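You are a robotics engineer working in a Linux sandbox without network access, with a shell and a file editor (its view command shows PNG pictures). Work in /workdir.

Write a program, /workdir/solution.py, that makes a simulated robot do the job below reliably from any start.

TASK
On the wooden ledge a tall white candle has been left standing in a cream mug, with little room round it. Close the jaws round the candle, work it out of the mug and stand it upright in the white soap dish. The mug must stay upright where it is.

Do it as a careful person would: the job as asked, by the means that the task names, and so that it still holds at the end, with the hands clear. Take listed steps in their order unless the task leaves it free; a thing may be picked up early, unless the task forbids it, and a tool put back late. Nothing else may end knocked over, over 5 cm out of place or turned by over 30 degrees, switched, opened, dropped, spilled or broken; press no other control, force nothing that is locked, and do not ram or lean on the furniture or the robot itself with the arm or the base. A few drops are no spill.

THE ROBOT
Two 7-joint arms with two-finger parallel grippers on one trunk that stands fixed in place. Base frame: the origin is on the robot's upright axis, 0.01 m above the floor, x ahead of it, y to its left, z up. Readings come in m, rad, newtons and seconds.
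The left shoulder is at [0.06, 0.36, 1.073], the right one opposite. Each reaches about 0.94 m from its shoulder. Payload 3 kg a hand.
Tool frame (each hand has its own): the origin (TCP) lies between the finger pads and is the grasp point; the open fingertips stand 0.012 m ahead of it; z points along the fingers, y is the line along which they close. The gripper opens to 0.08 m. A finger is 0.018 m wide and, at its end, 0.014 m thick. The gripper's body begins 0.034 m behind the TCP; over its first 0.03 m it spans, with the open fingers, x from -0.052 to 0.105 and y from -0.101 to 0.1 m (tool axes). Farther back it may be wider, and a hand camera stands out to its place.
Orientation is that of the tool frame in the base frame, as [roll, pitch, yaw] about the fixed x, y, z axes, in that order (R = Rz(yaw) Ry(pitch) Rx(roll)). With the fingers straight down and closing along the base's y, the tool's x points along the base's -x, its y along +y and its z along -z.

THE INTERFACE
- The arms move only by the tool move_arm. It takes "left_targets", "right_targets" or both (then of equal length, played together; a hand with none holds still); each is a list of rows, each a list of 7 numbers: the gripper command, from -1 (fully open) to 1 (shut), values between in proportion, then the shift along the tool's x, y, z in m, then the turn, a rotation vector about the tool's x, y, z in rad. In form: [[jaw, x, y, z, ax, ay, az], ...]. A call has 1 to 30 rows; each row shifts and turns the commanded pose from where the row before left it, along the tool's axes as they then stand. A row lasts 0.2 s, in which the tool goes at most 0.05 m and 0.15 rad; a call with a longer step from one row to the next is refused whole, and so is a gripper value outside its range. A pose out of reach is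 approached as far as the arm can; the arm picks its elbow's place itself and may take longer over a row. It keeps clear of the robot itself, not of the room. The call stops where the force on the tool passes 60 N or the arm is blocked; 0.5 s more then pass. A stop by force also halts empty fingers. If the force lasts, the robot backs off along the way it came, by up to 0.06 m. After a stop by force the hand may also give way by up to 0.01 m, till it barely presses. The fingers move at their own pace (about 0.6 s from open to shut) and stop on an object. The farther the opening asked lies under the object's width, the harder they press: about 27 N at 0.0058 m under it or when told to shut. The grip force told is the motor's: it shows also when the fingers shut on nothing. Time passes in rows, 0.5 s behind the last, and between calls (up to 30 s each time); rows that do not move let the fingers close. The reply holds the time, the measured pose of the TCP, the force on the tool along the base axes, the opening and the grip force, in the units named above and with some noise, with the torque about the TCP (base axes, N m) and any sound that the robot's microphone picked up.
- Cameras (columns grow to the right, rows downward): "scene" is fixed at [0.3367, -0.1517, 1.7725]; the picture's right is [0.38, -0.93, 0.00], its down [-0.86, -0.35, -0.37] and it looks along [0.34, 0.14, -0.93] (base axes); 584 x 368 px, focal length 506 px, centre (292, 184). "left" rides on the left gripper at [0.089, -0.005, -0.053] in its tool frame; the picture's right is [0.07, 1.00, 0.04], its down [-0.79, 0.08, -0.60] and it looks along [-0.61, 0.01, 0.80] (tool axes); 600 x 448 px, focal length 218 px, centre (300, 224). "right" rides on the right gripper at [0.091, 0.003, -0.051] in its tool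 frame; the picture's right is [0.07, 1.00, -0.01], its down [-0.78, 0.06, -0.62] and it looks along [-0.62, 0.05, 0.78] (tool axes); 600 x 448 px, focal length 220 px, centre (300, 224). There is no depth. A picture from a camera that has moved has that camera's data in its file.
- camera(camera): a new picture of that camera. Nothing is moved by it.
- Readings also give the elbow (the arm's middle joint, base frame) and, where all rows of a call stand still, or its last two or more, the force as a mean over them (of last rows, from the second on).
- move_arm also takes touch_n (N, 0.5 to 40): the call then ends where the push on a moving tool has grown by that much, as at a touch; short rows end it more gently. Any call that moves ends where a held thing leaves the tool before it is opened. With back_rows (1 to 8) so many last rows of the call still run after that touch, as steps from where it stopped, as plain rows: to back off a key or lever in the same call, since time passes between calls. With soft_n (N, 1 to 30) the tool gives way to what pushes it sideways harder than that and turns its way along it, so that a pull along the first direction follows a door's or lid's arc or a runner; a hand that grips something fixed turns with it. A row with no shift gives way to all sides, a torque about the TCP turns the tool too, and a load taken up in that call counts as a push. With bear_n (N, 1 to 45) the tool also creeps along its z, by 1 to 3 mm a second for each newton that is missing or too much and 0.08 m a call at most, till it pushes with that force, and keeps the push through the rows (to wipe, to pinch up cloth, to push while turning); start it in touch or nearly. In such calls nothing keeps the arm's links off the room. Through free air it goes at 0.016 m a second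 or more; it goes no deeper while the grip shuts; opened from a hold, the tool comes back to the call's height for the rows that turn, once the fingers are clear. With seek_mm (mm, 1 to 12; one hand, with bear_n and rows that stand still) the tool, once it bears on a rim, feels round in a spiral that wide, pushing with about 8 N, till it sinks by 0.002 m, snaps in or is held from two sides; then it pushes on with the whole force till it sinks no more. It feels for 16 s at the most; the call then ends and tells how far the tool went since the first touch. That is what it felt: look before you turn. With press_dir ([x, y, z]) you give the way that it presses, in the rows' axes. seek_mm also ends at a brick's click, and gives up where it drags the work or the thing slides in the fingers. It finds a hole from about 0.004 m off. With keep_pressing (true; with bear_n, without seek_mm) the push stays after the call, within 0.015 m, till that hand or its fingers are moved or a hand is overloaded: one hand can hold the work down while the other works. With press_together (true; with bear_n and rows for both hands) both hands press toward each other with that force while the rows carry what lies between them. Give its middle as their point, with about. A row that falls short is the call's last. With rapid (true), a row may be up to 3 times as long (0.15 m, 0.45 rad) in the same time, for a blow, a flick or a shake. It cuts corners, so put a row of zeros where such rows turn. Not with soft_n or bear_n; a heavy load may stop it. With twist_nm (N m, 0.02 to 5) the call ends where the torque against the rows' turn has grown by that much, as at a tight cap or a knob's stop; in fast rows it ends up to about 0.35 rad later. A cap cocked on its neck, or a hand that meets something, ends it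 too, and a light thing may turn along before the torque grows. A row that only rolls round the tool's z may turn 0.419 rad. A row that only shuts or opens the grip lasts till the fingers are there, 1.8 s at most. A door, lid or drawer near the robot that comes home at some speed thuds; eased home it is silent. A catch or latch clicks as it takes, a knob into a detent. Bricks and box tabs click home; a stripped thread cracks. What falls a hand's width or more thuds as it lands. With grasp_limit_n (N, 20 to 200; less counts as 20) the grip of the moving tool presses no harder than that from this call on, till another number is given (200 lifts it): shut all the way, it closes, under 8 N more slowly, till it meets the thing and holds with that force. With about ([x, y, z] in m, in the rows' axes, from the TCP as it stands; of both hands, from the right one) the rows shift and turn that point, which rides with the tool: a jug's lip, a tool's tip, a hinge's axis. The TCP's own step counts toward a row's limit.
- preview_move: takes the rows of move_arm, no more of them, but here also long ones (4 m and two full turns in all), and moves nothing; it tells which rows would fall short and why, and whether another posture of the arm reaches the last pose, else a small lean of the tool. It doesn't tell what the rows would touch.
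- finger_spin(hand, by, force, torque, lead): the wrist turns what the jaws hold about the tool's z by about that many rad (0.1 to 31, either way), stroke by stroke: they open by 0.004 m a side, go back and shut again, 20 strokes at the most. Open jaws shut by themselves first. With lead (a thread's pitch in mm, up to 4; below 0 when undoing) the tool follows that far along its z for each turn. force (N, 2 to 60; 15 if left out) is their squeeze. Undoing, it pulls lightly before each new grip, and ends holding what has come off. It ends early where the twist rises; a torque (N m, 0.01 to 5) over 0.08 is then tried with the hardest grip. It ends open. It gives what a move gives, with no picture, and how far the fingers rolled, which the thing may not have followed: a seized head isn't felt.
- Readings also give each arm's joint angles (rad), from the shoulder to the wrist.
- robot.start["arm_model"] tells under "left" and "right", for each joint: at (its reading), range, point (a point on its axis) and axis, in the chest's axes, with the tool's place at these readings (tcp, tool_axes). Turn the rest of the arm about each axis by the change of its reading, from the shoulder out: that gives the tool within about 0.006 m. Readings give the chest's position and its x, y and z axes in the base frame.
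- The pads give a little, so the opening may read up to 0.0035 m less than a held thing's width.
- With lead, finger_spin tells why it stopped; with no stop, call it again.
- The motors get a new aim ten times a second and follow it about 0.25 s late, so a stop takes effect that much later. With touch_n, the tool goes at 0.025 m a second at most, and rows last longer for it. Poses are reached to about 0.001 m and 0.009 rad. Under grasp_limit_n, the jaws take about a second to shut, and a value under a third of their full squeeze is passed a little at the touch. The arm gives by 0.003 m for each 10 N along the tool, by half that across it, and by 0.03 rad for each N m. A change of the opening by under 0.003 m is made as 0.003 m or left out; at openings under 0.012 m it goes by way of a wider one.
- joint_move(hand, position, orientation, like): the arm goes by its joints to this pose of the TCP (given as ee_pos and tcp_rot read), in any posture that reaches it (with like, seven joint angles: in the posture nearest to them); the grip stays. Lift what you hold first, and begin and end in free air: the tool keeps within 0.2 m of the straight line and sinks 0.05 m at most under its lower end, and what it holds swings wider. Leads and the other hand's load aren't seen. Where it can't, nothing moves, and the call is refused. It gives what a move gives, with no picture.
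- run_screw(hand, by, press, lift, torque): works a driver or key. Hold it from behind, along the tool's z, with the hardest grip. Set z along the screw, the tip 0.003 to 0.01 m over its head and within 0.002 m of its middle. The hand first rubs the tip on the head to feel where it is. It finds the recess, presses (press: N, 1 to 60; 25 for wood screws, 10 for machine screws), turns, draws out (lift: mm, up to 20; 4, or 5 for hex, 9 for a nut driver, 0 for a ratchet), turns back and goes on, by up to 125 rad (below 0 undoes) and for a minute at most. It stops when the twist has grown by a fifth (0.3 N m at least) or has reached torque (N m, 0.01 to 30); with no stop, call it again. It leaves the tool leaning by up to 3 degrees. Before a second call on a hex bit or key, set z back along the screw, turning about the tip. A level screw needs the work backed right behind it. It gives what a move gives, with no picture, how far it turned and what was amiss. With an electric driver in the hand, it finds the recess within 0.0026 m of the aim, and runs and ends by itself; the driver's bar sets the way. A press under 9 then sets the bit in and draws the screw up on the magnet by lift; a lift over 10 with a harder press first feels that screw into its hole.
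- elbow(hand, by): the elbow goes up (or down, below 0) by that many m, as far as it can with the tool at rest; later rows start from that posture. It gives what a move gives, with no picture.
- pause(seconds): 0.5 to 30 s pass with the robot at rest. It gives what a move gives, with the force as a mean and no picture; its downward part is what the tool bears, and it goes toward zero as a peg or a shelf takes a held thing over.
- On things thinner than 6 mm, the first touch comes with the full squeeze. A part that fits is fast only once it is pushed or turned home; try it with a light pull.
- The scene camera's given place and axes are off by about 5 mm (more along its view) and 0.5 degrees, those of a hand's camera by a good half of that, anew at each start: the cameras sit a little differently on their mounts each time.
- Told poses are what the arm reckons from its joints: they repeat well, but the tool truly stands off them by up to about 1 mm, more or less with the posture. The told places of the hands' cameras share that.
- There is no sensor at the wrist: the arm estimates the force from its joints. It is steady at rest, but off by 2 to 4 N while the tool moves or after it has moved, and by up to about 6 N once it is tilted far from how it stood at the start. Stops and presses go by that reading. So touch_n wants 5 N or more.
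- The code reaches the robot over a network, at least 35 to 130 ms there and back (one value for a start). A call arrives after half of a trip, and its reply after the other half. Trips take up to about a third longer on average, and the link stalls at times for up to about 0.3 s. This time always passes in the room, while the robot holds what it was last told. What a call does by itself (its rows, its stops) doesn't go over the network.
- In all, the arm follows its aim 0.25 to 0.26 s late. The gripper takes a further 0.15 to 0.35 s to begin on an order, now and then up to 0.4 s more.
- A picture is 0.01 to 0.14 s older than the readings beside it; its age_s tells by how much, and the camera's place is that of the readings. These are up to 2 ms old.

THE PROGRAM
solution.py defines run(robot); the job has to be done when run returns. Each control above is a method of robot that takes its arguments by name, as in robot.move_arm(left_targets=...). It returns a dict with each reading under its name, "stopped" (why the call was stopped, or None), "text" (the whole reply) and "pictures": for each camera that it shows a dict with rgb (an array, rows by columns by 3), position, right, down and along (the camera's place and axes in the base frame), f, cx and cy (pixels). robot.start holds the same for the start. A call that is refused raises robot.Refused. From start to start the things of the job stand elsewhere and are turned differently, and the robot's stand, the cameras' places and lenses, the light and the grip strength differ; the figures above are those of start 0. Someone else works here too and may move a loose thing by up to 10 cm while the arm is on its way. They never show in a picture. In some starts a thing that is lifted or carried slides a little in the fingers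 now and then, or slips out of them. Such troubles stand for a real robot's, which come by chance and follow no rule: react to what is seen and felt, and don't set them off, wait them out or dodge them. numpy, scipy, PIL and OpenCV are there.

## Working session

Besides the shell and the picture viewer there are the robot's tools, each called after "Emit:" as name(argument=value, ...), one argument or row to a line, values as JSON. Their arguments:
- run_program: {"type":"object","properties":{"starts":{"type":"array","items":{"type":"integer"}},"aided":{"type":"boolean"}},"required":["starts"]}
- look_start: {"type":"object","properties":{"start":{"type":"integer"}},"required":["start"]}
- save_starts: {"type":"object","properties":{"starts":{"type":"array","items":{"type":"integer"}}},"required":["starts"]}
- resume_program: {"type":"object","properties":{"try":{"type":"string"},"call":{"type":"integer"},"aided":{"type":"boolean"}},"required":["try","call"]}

Start 0 reads:
clock: 0.0
left_ee_pos: [0.5452, 0.1534, 1.1762]
left_tcp_rot: [3.141, 0.0, -3.141]
left_wrist_force: [0.0, 0.0, 0.0]
left_torque: [0.0, 0.0, 0.0]
left_grip_width: 0.08
left_grasp_force: 0.2
left_joint angles: [0.305, -0.112, 0.091, 1.927, 0.01, 1.326, 0.394]
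left_elbow: [0.1019, 0.3392, 1.3961]
right_ee_pos: [0.474, -0.254, 1.2518]
right_tcp_rot: [-3.141, -0.001, -3.141]
right_wrist_force: [0.0, 0.0, 0.0]
right_torque: [0.0, 0.0, 0.0]
right_grip_width: 0.08
right_grasp_force: 0.2
right_joint angles: [0.101, -0.407, 0.117, 2.025, 0.045, 1.522, 0.208]
right_elbow: [0.01, -0.355, 1.3961]
chest position: [0.0001, -0.0001, 1.073]
chest axes: [[1.0, 0.0004, 0.0], [-0.0004, 1.0, 0.0], [0.0, 0.0, 1.0]]
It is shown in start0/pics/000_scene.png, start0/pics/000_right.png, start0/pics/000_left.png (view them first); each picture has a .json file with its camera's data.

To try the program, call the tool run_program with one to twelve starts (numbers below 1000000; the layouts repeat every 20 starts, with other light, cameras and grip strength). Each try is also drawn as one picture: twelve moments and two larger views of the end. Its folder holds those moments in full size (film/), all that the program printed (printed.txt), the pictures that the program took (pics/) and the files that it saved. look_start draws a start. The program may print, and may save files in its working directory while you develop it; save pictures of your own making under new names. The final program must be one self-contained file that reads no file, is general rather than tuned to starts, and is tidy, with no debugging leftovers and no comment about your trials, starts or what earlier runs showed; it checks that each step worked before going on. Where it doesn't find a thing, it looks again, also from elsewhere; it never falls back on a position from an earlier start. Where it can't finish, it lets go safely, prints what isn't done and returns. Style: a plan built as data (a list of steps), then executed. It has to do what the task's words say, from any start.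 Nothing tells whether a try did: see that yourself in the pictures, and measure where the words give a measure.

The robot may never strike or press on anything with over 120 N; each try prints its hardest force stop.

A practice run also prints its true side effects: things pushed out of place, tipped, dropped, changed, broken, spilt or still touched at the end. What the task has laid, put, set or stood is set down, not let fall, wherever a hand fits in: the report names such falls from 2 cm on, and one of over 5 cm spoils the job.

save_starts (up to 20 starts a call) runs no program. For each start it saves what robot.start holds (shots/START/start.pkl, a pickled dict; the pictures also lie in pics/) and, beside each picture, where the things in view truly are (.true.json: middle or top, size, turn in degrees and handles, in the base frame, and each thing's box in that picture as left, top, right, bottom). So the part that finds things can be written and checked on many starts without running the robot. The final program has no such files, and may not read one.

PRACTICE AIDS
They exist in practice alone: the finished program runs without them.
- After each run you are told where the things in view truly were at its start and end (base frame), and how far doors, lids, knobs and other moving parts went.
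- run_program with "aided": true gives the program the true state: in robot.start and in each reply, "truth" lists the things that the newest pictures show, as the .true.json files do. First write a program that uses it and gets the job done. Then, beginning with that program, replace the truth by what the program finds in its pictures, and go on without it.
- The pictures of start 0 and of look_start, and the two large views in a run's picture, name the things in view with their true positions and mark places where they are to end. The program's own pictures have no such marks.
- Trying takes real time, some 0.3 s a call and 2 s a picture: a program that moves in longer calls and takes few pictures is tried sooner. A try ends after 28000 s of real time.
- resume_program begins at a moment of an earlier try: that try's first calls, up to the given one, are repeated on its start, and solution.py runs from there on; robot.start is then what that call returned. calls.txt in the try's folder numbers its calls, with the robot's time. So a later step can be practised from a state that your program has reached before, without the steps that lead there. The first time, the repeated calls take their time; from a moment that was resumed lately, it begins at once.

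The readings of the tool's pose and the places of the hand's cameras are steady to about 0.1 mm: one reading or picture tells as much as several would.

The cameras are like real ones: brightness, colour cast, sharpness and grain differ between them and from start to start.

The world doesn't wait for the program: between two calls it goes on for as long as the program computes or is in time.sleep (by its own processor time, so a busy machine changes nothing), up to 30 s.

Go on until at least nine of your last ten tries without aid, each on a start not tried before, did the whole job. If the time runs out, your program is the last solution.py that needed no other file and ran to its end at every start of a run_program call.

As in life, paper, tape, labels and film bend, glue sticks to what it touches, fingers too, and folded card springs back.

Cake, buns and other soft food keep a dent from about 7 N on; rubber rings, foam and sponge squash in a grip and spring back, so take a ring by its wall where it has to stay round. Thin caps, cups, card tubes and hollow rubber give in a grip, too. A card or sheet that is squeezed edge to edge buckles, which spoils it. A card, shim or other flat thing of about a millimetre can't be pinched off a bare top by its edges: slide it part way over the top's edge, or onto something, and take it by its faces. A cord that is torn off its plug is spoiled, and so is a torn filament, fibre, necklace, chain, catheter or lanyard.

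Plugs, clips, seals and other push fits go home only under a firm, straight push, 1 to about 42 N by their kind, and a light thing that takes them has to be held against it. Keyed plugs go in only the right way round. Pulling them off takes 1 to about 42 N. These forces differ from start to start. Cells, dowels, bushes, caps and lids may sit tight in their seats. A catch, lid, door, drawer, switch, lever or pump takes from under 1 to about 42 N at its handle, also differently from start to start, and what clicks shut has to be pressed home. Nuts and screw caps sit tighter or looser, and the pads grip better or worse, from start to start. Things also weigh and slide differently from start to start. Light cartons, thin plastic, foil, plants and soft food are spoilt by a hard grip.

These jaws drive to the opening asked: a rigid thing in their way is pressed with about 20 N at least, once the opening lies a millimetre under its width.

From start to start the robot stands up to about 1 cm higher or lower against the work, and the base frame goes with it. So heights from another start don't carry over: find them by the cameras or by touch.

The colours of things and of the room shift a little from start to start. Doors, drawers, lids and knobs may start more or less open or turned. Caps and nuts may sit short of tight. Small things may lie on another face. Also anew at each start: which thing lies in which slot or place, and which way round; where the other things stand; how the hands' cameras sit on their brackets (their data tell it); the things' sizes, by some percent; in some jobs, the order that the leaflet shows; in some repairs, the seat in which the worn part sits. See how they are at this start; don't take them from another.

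```bash
cd /workdir && ls -laR . | head -50 && for f in start0/pics/*.json; do echo $f; cat $f; echo; done; nproc; python3 -c "import cv2, scipy, numpy; print(cv2.__version__, scipy.__version__, numpy.__version__)"; pip list 2>/dev/null
```

```text
.:
total 16
drwxr-xr-x  4 agent agent 4096 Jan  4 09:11 .
drwxr-xr-x 22 root  root  4096 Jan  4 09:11 ..
drwxr-xr-x  2 agent agent 4096 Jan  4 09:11 pics
drwxr-xr-x  3 agent agent 4096 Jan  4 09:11 start0

./pics:
total 8
drwxr-xr-x 2 agent agent 4096 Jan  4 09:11 .
drwxr-xr-x 4 agent agent 4096 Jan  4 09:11 ..

./start0:
total 12
drwxr-xr-x 3 agent agent 4096 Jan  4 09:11 .
drwxr-xr-x 4 agent agent 4096 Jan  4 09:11 ..
drwxr-xr-x 2 agent agent 4096 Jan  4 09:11 pics

./start0/pics:
total 1140
drwxr-xr-x 2 agent agent   4096 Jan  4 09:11 .
drwxr-xr-x 3 agent agent   4096 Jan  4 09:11 ..
-rw-r--r-- 1 agent agent    197 Jan  1  1970 000_left.json
-rw-r--r-- 1 agent agent 375534 Jan  1  1970 000_left.png
-rw-r--r-- 1 agent agent    198 Jan  1  1970 000_right.json
-rw-r--r-- 1 agent agent 418828 Jan  1  1970 000_right.png
-rw-r--r-- 1 agent agent    195 Jan  1  1970 000_scene.json
-rw-r--r-- 1 agent agent 347518 Jan  1  1970 000_scene.png
start0/pics/000_left.json
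{"position": [0.4562, 0.147, 1.2283], "right": [-0.0698, 0.9967, -0.0423], "down": [0.7936, 0.0812, 0.6031], "along": [0.6044, 0.0085, -0.7966], "f": 218.5, "cx": 300.0, "cy": 224.0, "age_s": 0.03}
start0/pics/000_right.json
{"position": [0.3836, -0.2508, 1.3036], "right": [-0.0749, 0.9972, 0.0058], "down": [0.7837, 0.0553, 0.6187], "along": [0.6167, 0.0509, -0.7856], "f": 219.7, "cx": 300.0, "cy": 224.0, "age_s": 0.02}
start0/pics/000_scene.json
{"position": [0.3367, -0.1517, 1.7725], "right": [0.3787, -0.9255, 0.0], "down": [-0.86, -0.3519, -0.3697], "along": [0.3421, 0.14, -0.9292], "f": 505.5, "cx": 292.0, "cy": 184.0, "age_s": 0.036}
2
4.12.0 1.16.1 2.3.5
```

View /workdir/start0/pics/000_scene.png

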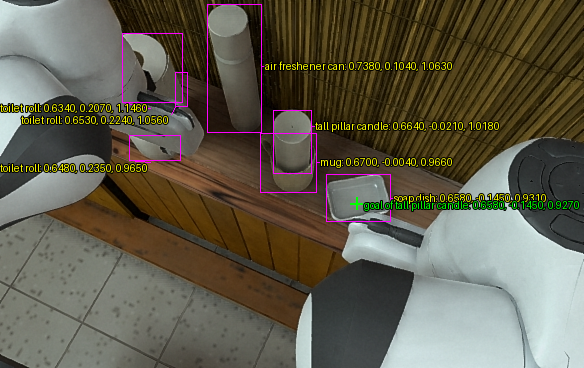

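View /workdir/start0/pics/000_right.png

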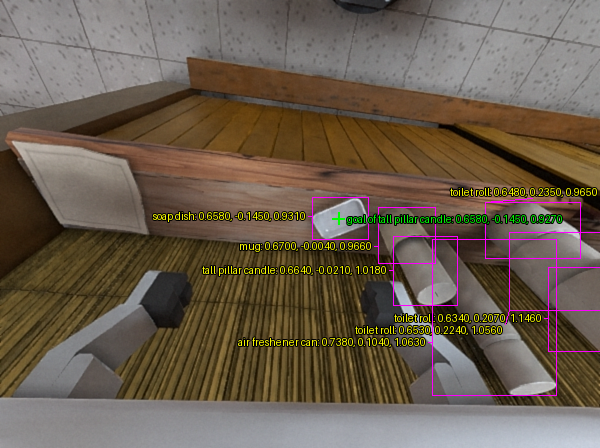

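View /workdir/start0/pics/000_left.png

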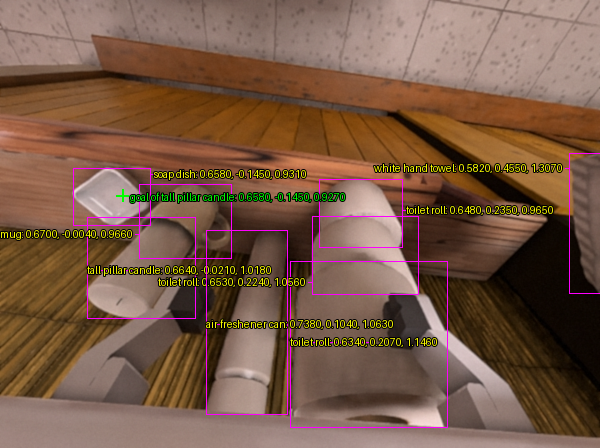

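Emit:
save_starts(
  starts=[0,1,2,3,4,5,6,7,8,9,10,11,12,13,14,15,16,17,18,19],
)

```text
shots/0: start.pkl, pics/000_scene.true.json, pics/000_right.true.json, pics/000_left.true.json
shots/1: start.pkl, pics/000_scene.true.json, pics/000_right.true.json, pics/000_left.true.json
shots/2: start.pkl, pics/000_scene.true.json, pics/000_right.true.json, pics/000_left.true.json
shots/3: start.pkl, pics/000_scene.true.json, pics/000_right.true.json, pics/000_left.true.json
shots/4: start.pkl, pics/000_scene.true.json, pics/000_right.true.json, pics/000_left.true.json
shots/5: start.pkl, pics/000_scene.true.json, pics/000_right.true.json, pics/000_left.true.json
shots/6: start.pkl, pics/000_scene.true.json, pics/000_right.true.json, pics/000_left.true.json
shots/7: start.pkl, pics/000_scene.true.json, pics/000_right.true.json, pics/000_left.true.json
shots/8: start.pkl, pics/000_scene.true.json, pics/000_right.true.json, pics/000_left.true.json
shots/9: start.pkl, pics/000_scene.true.json, pics/000_right.true.json, pics/000_left.true.json
shots/10: start.pkl, pics/000_scene.true.json, pics/000_right.true.json, pics/000_left.true.json
shots/11: start.pkl, pics/000_scene.true.json, pics/000_right.true.json, pics/000_left.true.json
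shots/12: start.pkl, pics/000_scene.true.json, pics/000_right.true.json, pics/000_left.true.json
shots/13: start.pkl, pics/000_scene.true.json, pics/000_right.true.json, pics/000_left.true.json
shots/14: start.pkl, pics/000_scene.true.json, pics/000_right.true.json, pics/000_left.true.json
shots/15: start.pkl, pics/000_scene.true.json, pics/000_right.true.json, pics/000_left.true.json
shots/16: start.pkl, pics/000_scene.true.json, pics/000_right.true.json, pics/000_left.true.json
shots/17: start.pkl, pics/000_scene.true.json, pics/000_right.true.json, pics/000_left.true.json
shots/18: start.pkl, pics/000_scene.true.json, pics/000_right.true.json, pics/000_left.true.json
shots/19: start.pkl, pics/000_scene.true.json, pics/000_right.true.json, pics/000_left.true.json
```

```bash
cd /workdir && ls shots/0 shots/0/pics && cat shots/0/pics/000_scene.true.json && echo && cat shots/0/pics/000_left.true.json && python3 -c "
import pickle
d=pickle.load(open('shots/0/start.pkl','rb'))
for k,v in d.items():
    if k=='pictures':
        for c,p in v.items():
            print(c,{a:(b if a!='rgb' else b.shape) for a,b in p.items()})
    else: print(k,repr(v))
"
```

```text
shots/0:
pics
start.pkl

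shots/0/pics:
000_left.json
000_left.png
000_left.true.json
000_right.json
000_right.png
000_right.true.json
000_scene.json
000_scene.png
000_scene.true.json
{"time_s": 0.0, "things": [{"name": "tall pillar candle", "centre": [0.664, -0.021, 1.018], "size": [0.057, 0.057, 0.181], "yaw": -20.0, "tilt": 0, "foot_top_z": [0.927, 1.109], "box": [273, 110, 311, 173]}, {"name": "soap dish", "centre": [0.658, -0.145, 0.931], "size": [0.105, 0.074, 0.021], "yaw": 122.0, "tilt": 0, "foot_top_z": [0.92, 0.941], "box": [326, 174, 390, 221]}, {"name": "mug", "centre": [0.67, -0.004, 0.966], "size": [0.111, 0.074, 0.091], "yaw": 70.0, "tilt": 0, "foot_top_z": [0.92, 1.011], "handles": [[0.688, 0.044, 0.973]], "box": [260, 133, 316, 192]}, {"name": "toilet roll", "centre": [0.634, 0.207, 1.146], "size": [0.104, 0.104, 0.09], "yaw": -67.0, "tilt": 0, "foot_top_z": [1.101, 1.191], "box": [122, 33, 182, 102]}, {"name": "toilet roll", "centre": [0.653, 0.224, 1.056], "size": [0.104, 0.104, 0.09], "yaw": -17.0, "tilt": 0, "foot_top_z": [1.011, 1.101], "box": [175, 72, 187, 106]}, {"name": "air freshener can", "centre": [0.738, 0.104, 1.063], "size": [0.058, 0.058, 0.285], "yaw": 74.0, "tilt": 0, "foot_top_z": [0.92, 1.205], "box": [207, 4, 261, 132]}, {"name": "toilet roll", "centre": [0.648, 0.235, 0.965], "size": [0.104, 0.104, 0.09], "yaw": -57.0, "tilt": 0, "foot_top_z": [0.92, 1.011], "box": [129, 135, 180, 160]}, {"name": "white hand towel", "centre": [0.582, 0.455, 1.307], "corners": [[0.605, 0.547, 1.295], [0.492, 0.391, 1.092], [0.596, 0.366, 1.19], [0.66, 0.516, 1.096]], "top_z": 1.685, "own_corners": [[0.513, 0.453, 1.146], [0.531, 0.444, 0.977], [0.605, 0.547, 1.295], [0.585, 0.451, 1.685]], "lies_open": 0.1}]}
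{"time_s": 0.0, "things": [{"name": "tall pillar candle", "centre": [0.664, -0.021, 1.018], "size": [0.057, 0.057, 0.181], "yaw": -20.0, "tilt": 0, "foot_top_z": [0.927, 1.109], "box": [87, 217, 195, 318]}, {"name": "soap dish", "centre": [0.658, -0.145, 0.931], "size": [0.105, 0.074, 0.021], "yaw": 122.0, "tilt": 0, "foot_top_z": [0.92, 0.941], "box": [73, 168, 150, 225]}, {"name": "mug", "centre": [0.67, -0.004, 0.966], "size": [0.111, 0.074, 0.091], "yaw": 70.0, "tilt": 0, "foot_top_z": [0.92, 1.011], "handles": [[0.688, 0.044, 0.973]], "box": [139, 184, 231, 258]}, {"name": "toilet roll", "centre": [0.634, 0.207, 1.146], "size": [0.104, 0.104, 0.09], "yaw": -67.0, "tilt": 0, "foot_top_z": [1.101, 1.191], "box": [290, 261, 447, 427]}, {"name": "toilet roll", "centre": [0.653, 0.224, 1.056], "size": [0.104, 0.104, 0.09], "yaw": -17.0, "tilt": 0, "foot_top_z": [1.011, 1.101], "box": [312, 216, 418, 294]}, {"name": "air freshener can", "centre": [0.738, 0.104, 1.063], "size": [0.058, 0.058, 0.285], "yaw": 74.0, "tilt": 0, "foot_top_z": [0.92, 1.205], "box": [206, 230, 287, 414]}, {"name": "toilet roll", "centre": [0.648, 0.235, 0.965], "size": [0.104, 0.104, 0.09], "yaw": -57.0, "tilt": 0, "foot_top_z": [0.92, 1.011], "box": [319, 179, 402, 247]}, {"name": "white hand towel", "centre": [0.582, 0.455, 1.307], "corners": [[0.605, 0.547, 1.295], [0.492, 0.391, 1.092], [0.596, 0.366, 1.19], [0.66, 0.516, 1.096]], "top_z": 1.685, "own_corners": [[0.513, 0.453, 1.146], [0.531, 0.444, 0.977], [0.605, 0.547, 1.295], [0.585, 0.451, 1.685]], "lies_open": 0.1, "box": [569, 153, 600, 293]}]}stopped None
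text 'clock: 0.0\nleft_ee_pos: [0.5452, 0.1534, 1.1762]\nleft_tcp_rot: [3.141, 0.0, -3.141]\nleft_wrist_force: [0.0, 0.0, 0.0]\nleft_torque: [0.0, 0.0, 0.0]\nleft_grip_width: 0.08\nleft_grasp_force: 0.2\nleft_joint angles: [0.305, -0.112, 0.091, 1.927, 0.01, 1.326, 0.394]\nleft_elbow: [0.1019, 0.3392, 1.3961]\nright_ee_pos: [0.474, -0.254, 1.2518]\nright_tcp_rot: [-3.141, -0.001, -3.141]\nright_wrist_force: [0.0, 0.0, 0.0]\nright_torque: [0.0, 0.0, 0.0]\nright_grip_width: 0.08\nright_grasp_force: 0.2\nright_joint angles: [0.101, -0.407, 0.117, 2.025, 0.045, 1.522, 0.208]\nright_elbow: [0.01, -0.355, 1.3961]\nchest position: [0.0001, -0.0001, 1.073]\nchest axes: [[1.0, 0.0004, 0.0], [-0.0004, 1.0, 0.0], [0.0, 0.0, 1.0]]'
clock 0.0
left_ee_pos [0.5452, 0.1534, 1.1762]
left_tcp_rot [3.141, 0.0, -3.141]
left_wrist_force [0.0, 0.0, 0.0]
left_torque [0.0, 0.0, 0.0]
left_grip_width 0.08
left_grasp_force 0.2
left_joint angles [0.305, -0.112, 0.091, 1.927, 0.01, 1.326, 0.394]
left_elbow [0.1019, 0.3392, 1.3961]
right_ee_pos [0.474, -0.254, 1.2518]
right_tcp_rot [-3.141, -0.001, -3.141]
right_wrist_force [0.0, 0.0, 0.0]
right_torque [0.0, 0.0, 0.0]
right_grip_width 0.08
right_grasp_force 0.2
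right_joint angles [0.101, -0.407, 0.117, 2.025, 0.045, 1.522, 0.208]
right_elbow [0.01, -0.355, 1.3961]
chest position [0.0001, -0.0001, 1.073]
chest axes [[1.0, 0.0004, 0.0], [-0.0004, 1.0, 0.0], [0.0, 0.0, 1.0]]
scene {'position': array([ 0.3367, -0.1517,  1.7725]), 'right': array([ 0.3787, -0.9255,  0.    ]), 'down': array([-0.86  , -0.3519, -0.3697]), 'along': array([ 0.3421,  0.14  , -0.9292]), 'f': 505.5, 'cx': 292.0, 'cy': 184.0, 'age_s': 0.036, 'rgb': (368, 584, 3)}
right {'position': array([ 0.3836, -0.2508,  1.3036]), 'right': array([-0.0749,  0.9972,  0.0058]), 'down': array([0.7837, 0.0553, 0.6187]), 'along': array([ 0.6167,  0.0509, -0.7856]), 'f': 219.7, 'cx': 300.0, 'cy': 224.0, 'age_s': 0.02, 'rgb': (448, 600, 3)}
left {'position': array([0.4562, 0.147 , 1.2283]), 'right': array([-0.0698,  0.9967, -0.0423]), 'down': array([0.7936, 0.0812, 0.6031]), 'along': array([ 0.6044,  0.0085, -0.7966]), 'f': 218.5, 'cx': 300.0, 'cy': 224.0, 'age_s': 0.03, 'rgb': (448, 600, 3)}
arm_model {'left': {'at': [0.30631, -0.11153, 0.09146, 1.92649, 0.0103, 1.3268, 0.3941], 'range': [[-2.86234, 2.86234], [-1.72788, 1.72788], [-2.86234, 2.86234], [0.10472, 3.03687], [-2.86234, 2.86234], [-0.57596, 3.12414], [-3.64774, 2.07694]], 'point': [[0.06, 0.36, 0.0], [0.06, 0.36, 0.0], [0.0265, 0.3706, 0.314], [0.102, 0.3388, 0.3232], [0.4641, 0.1871, 0.3103], [0.4641, 0.1871, 0.3103], [0.5453, 0.1533, 0.2032]], 'axis': [[0.0, 0.0, -1.0], [0.3015, 0.9535, 0.0], [0.1061, -0.0336, -0.9938], [0.3868, 0.9221, 0.0102], [-0.8957, 0.373, 0.2421], [0.3845, 0.9231, 0.0002], [0.0005, -0.0004, 1.0]], 'slides': [False, False, False, False, False, False, False], 'tcp': [0.5452, 0.1533, 0.1032], 'tool_axes': [[-1.0, 0.0005, 0.0005], [0.0005, 1.0, 0.0004], [-0.0005, 0.0004, -1.0]]}, 'right': {'at': [0.10123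, -0.40631, 0.11746, 2.02388, 0.04608, 1.52245, 0.20717], 'range': [[-2.86234, 2.86234], [-1.72788, 1.72788], [-2.86234, 2.86234], [0.10472, 3.03687], [-2.86234, 2.86234], [-0.57596, 3.12414], [-3.64774, 2.07694]], 'point': [[0.06, -0.36, 0.0], [0.06, -0.36, 0.0], [-0.0642, -0.3726, 0.2903], [0.0097, -0.3554, 0.3227], [0.3882, -0.272, 0.386], [0.3882, -0.272, 0.386], [0.4742, -0.254, 0.2789]], 'axis': [[0.0, 0.0, 1.0], [-0.1011, 0.9949, 0.0], [-0.3932, -0.04, 0.9186], [-0.2075, 0.9771, -0.0463], [0.9775, 0.2052, -0.0493], [-0.2055, 0.9787, -0.0003], [-0.0009, -0.0005, -1.0]], 'slides': [False, False, False, False, False, False, False], 'tcp': [0.4741, -0.254, 0.1789], 'tool_axes': [[-1.0, 0.0002, 0.0009], [0.0001, 1.0, -0.0005], [-0.0009, -0.0005, -1.0]]}}
```

```bash
cd /workdir && mkdir -p dev && cat > dev/mont.py <<'E'
import pickle, numpy as np, cv2
for cam in ['scene','left','right']:
  for part in range(2):
    ims=[]
    for s in range(part*10,part*10+10):
        d=pickle.load(open(f'shots/{s}/start.pkl','rb'))
        im=d['pictures'][cam]['rgb'][:,:,::-1].copy()
        im=cv2.resize(im,(584,368) if cam=='scene' else (600,448))
        cv2.putText(im,str(s),(5,25),0,0.9,(0,255,255),2)
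        ims.append(im)
    ims+= [ims[0]*0]*2
    cv2.imwrite(f'dev/m_{cam}{part}.png',np.vstack([np.hstack(ims[i:i+3]) for i in range(0,12,3)]))
E
python3 dev/mont.py
```

```text
(no output)
```

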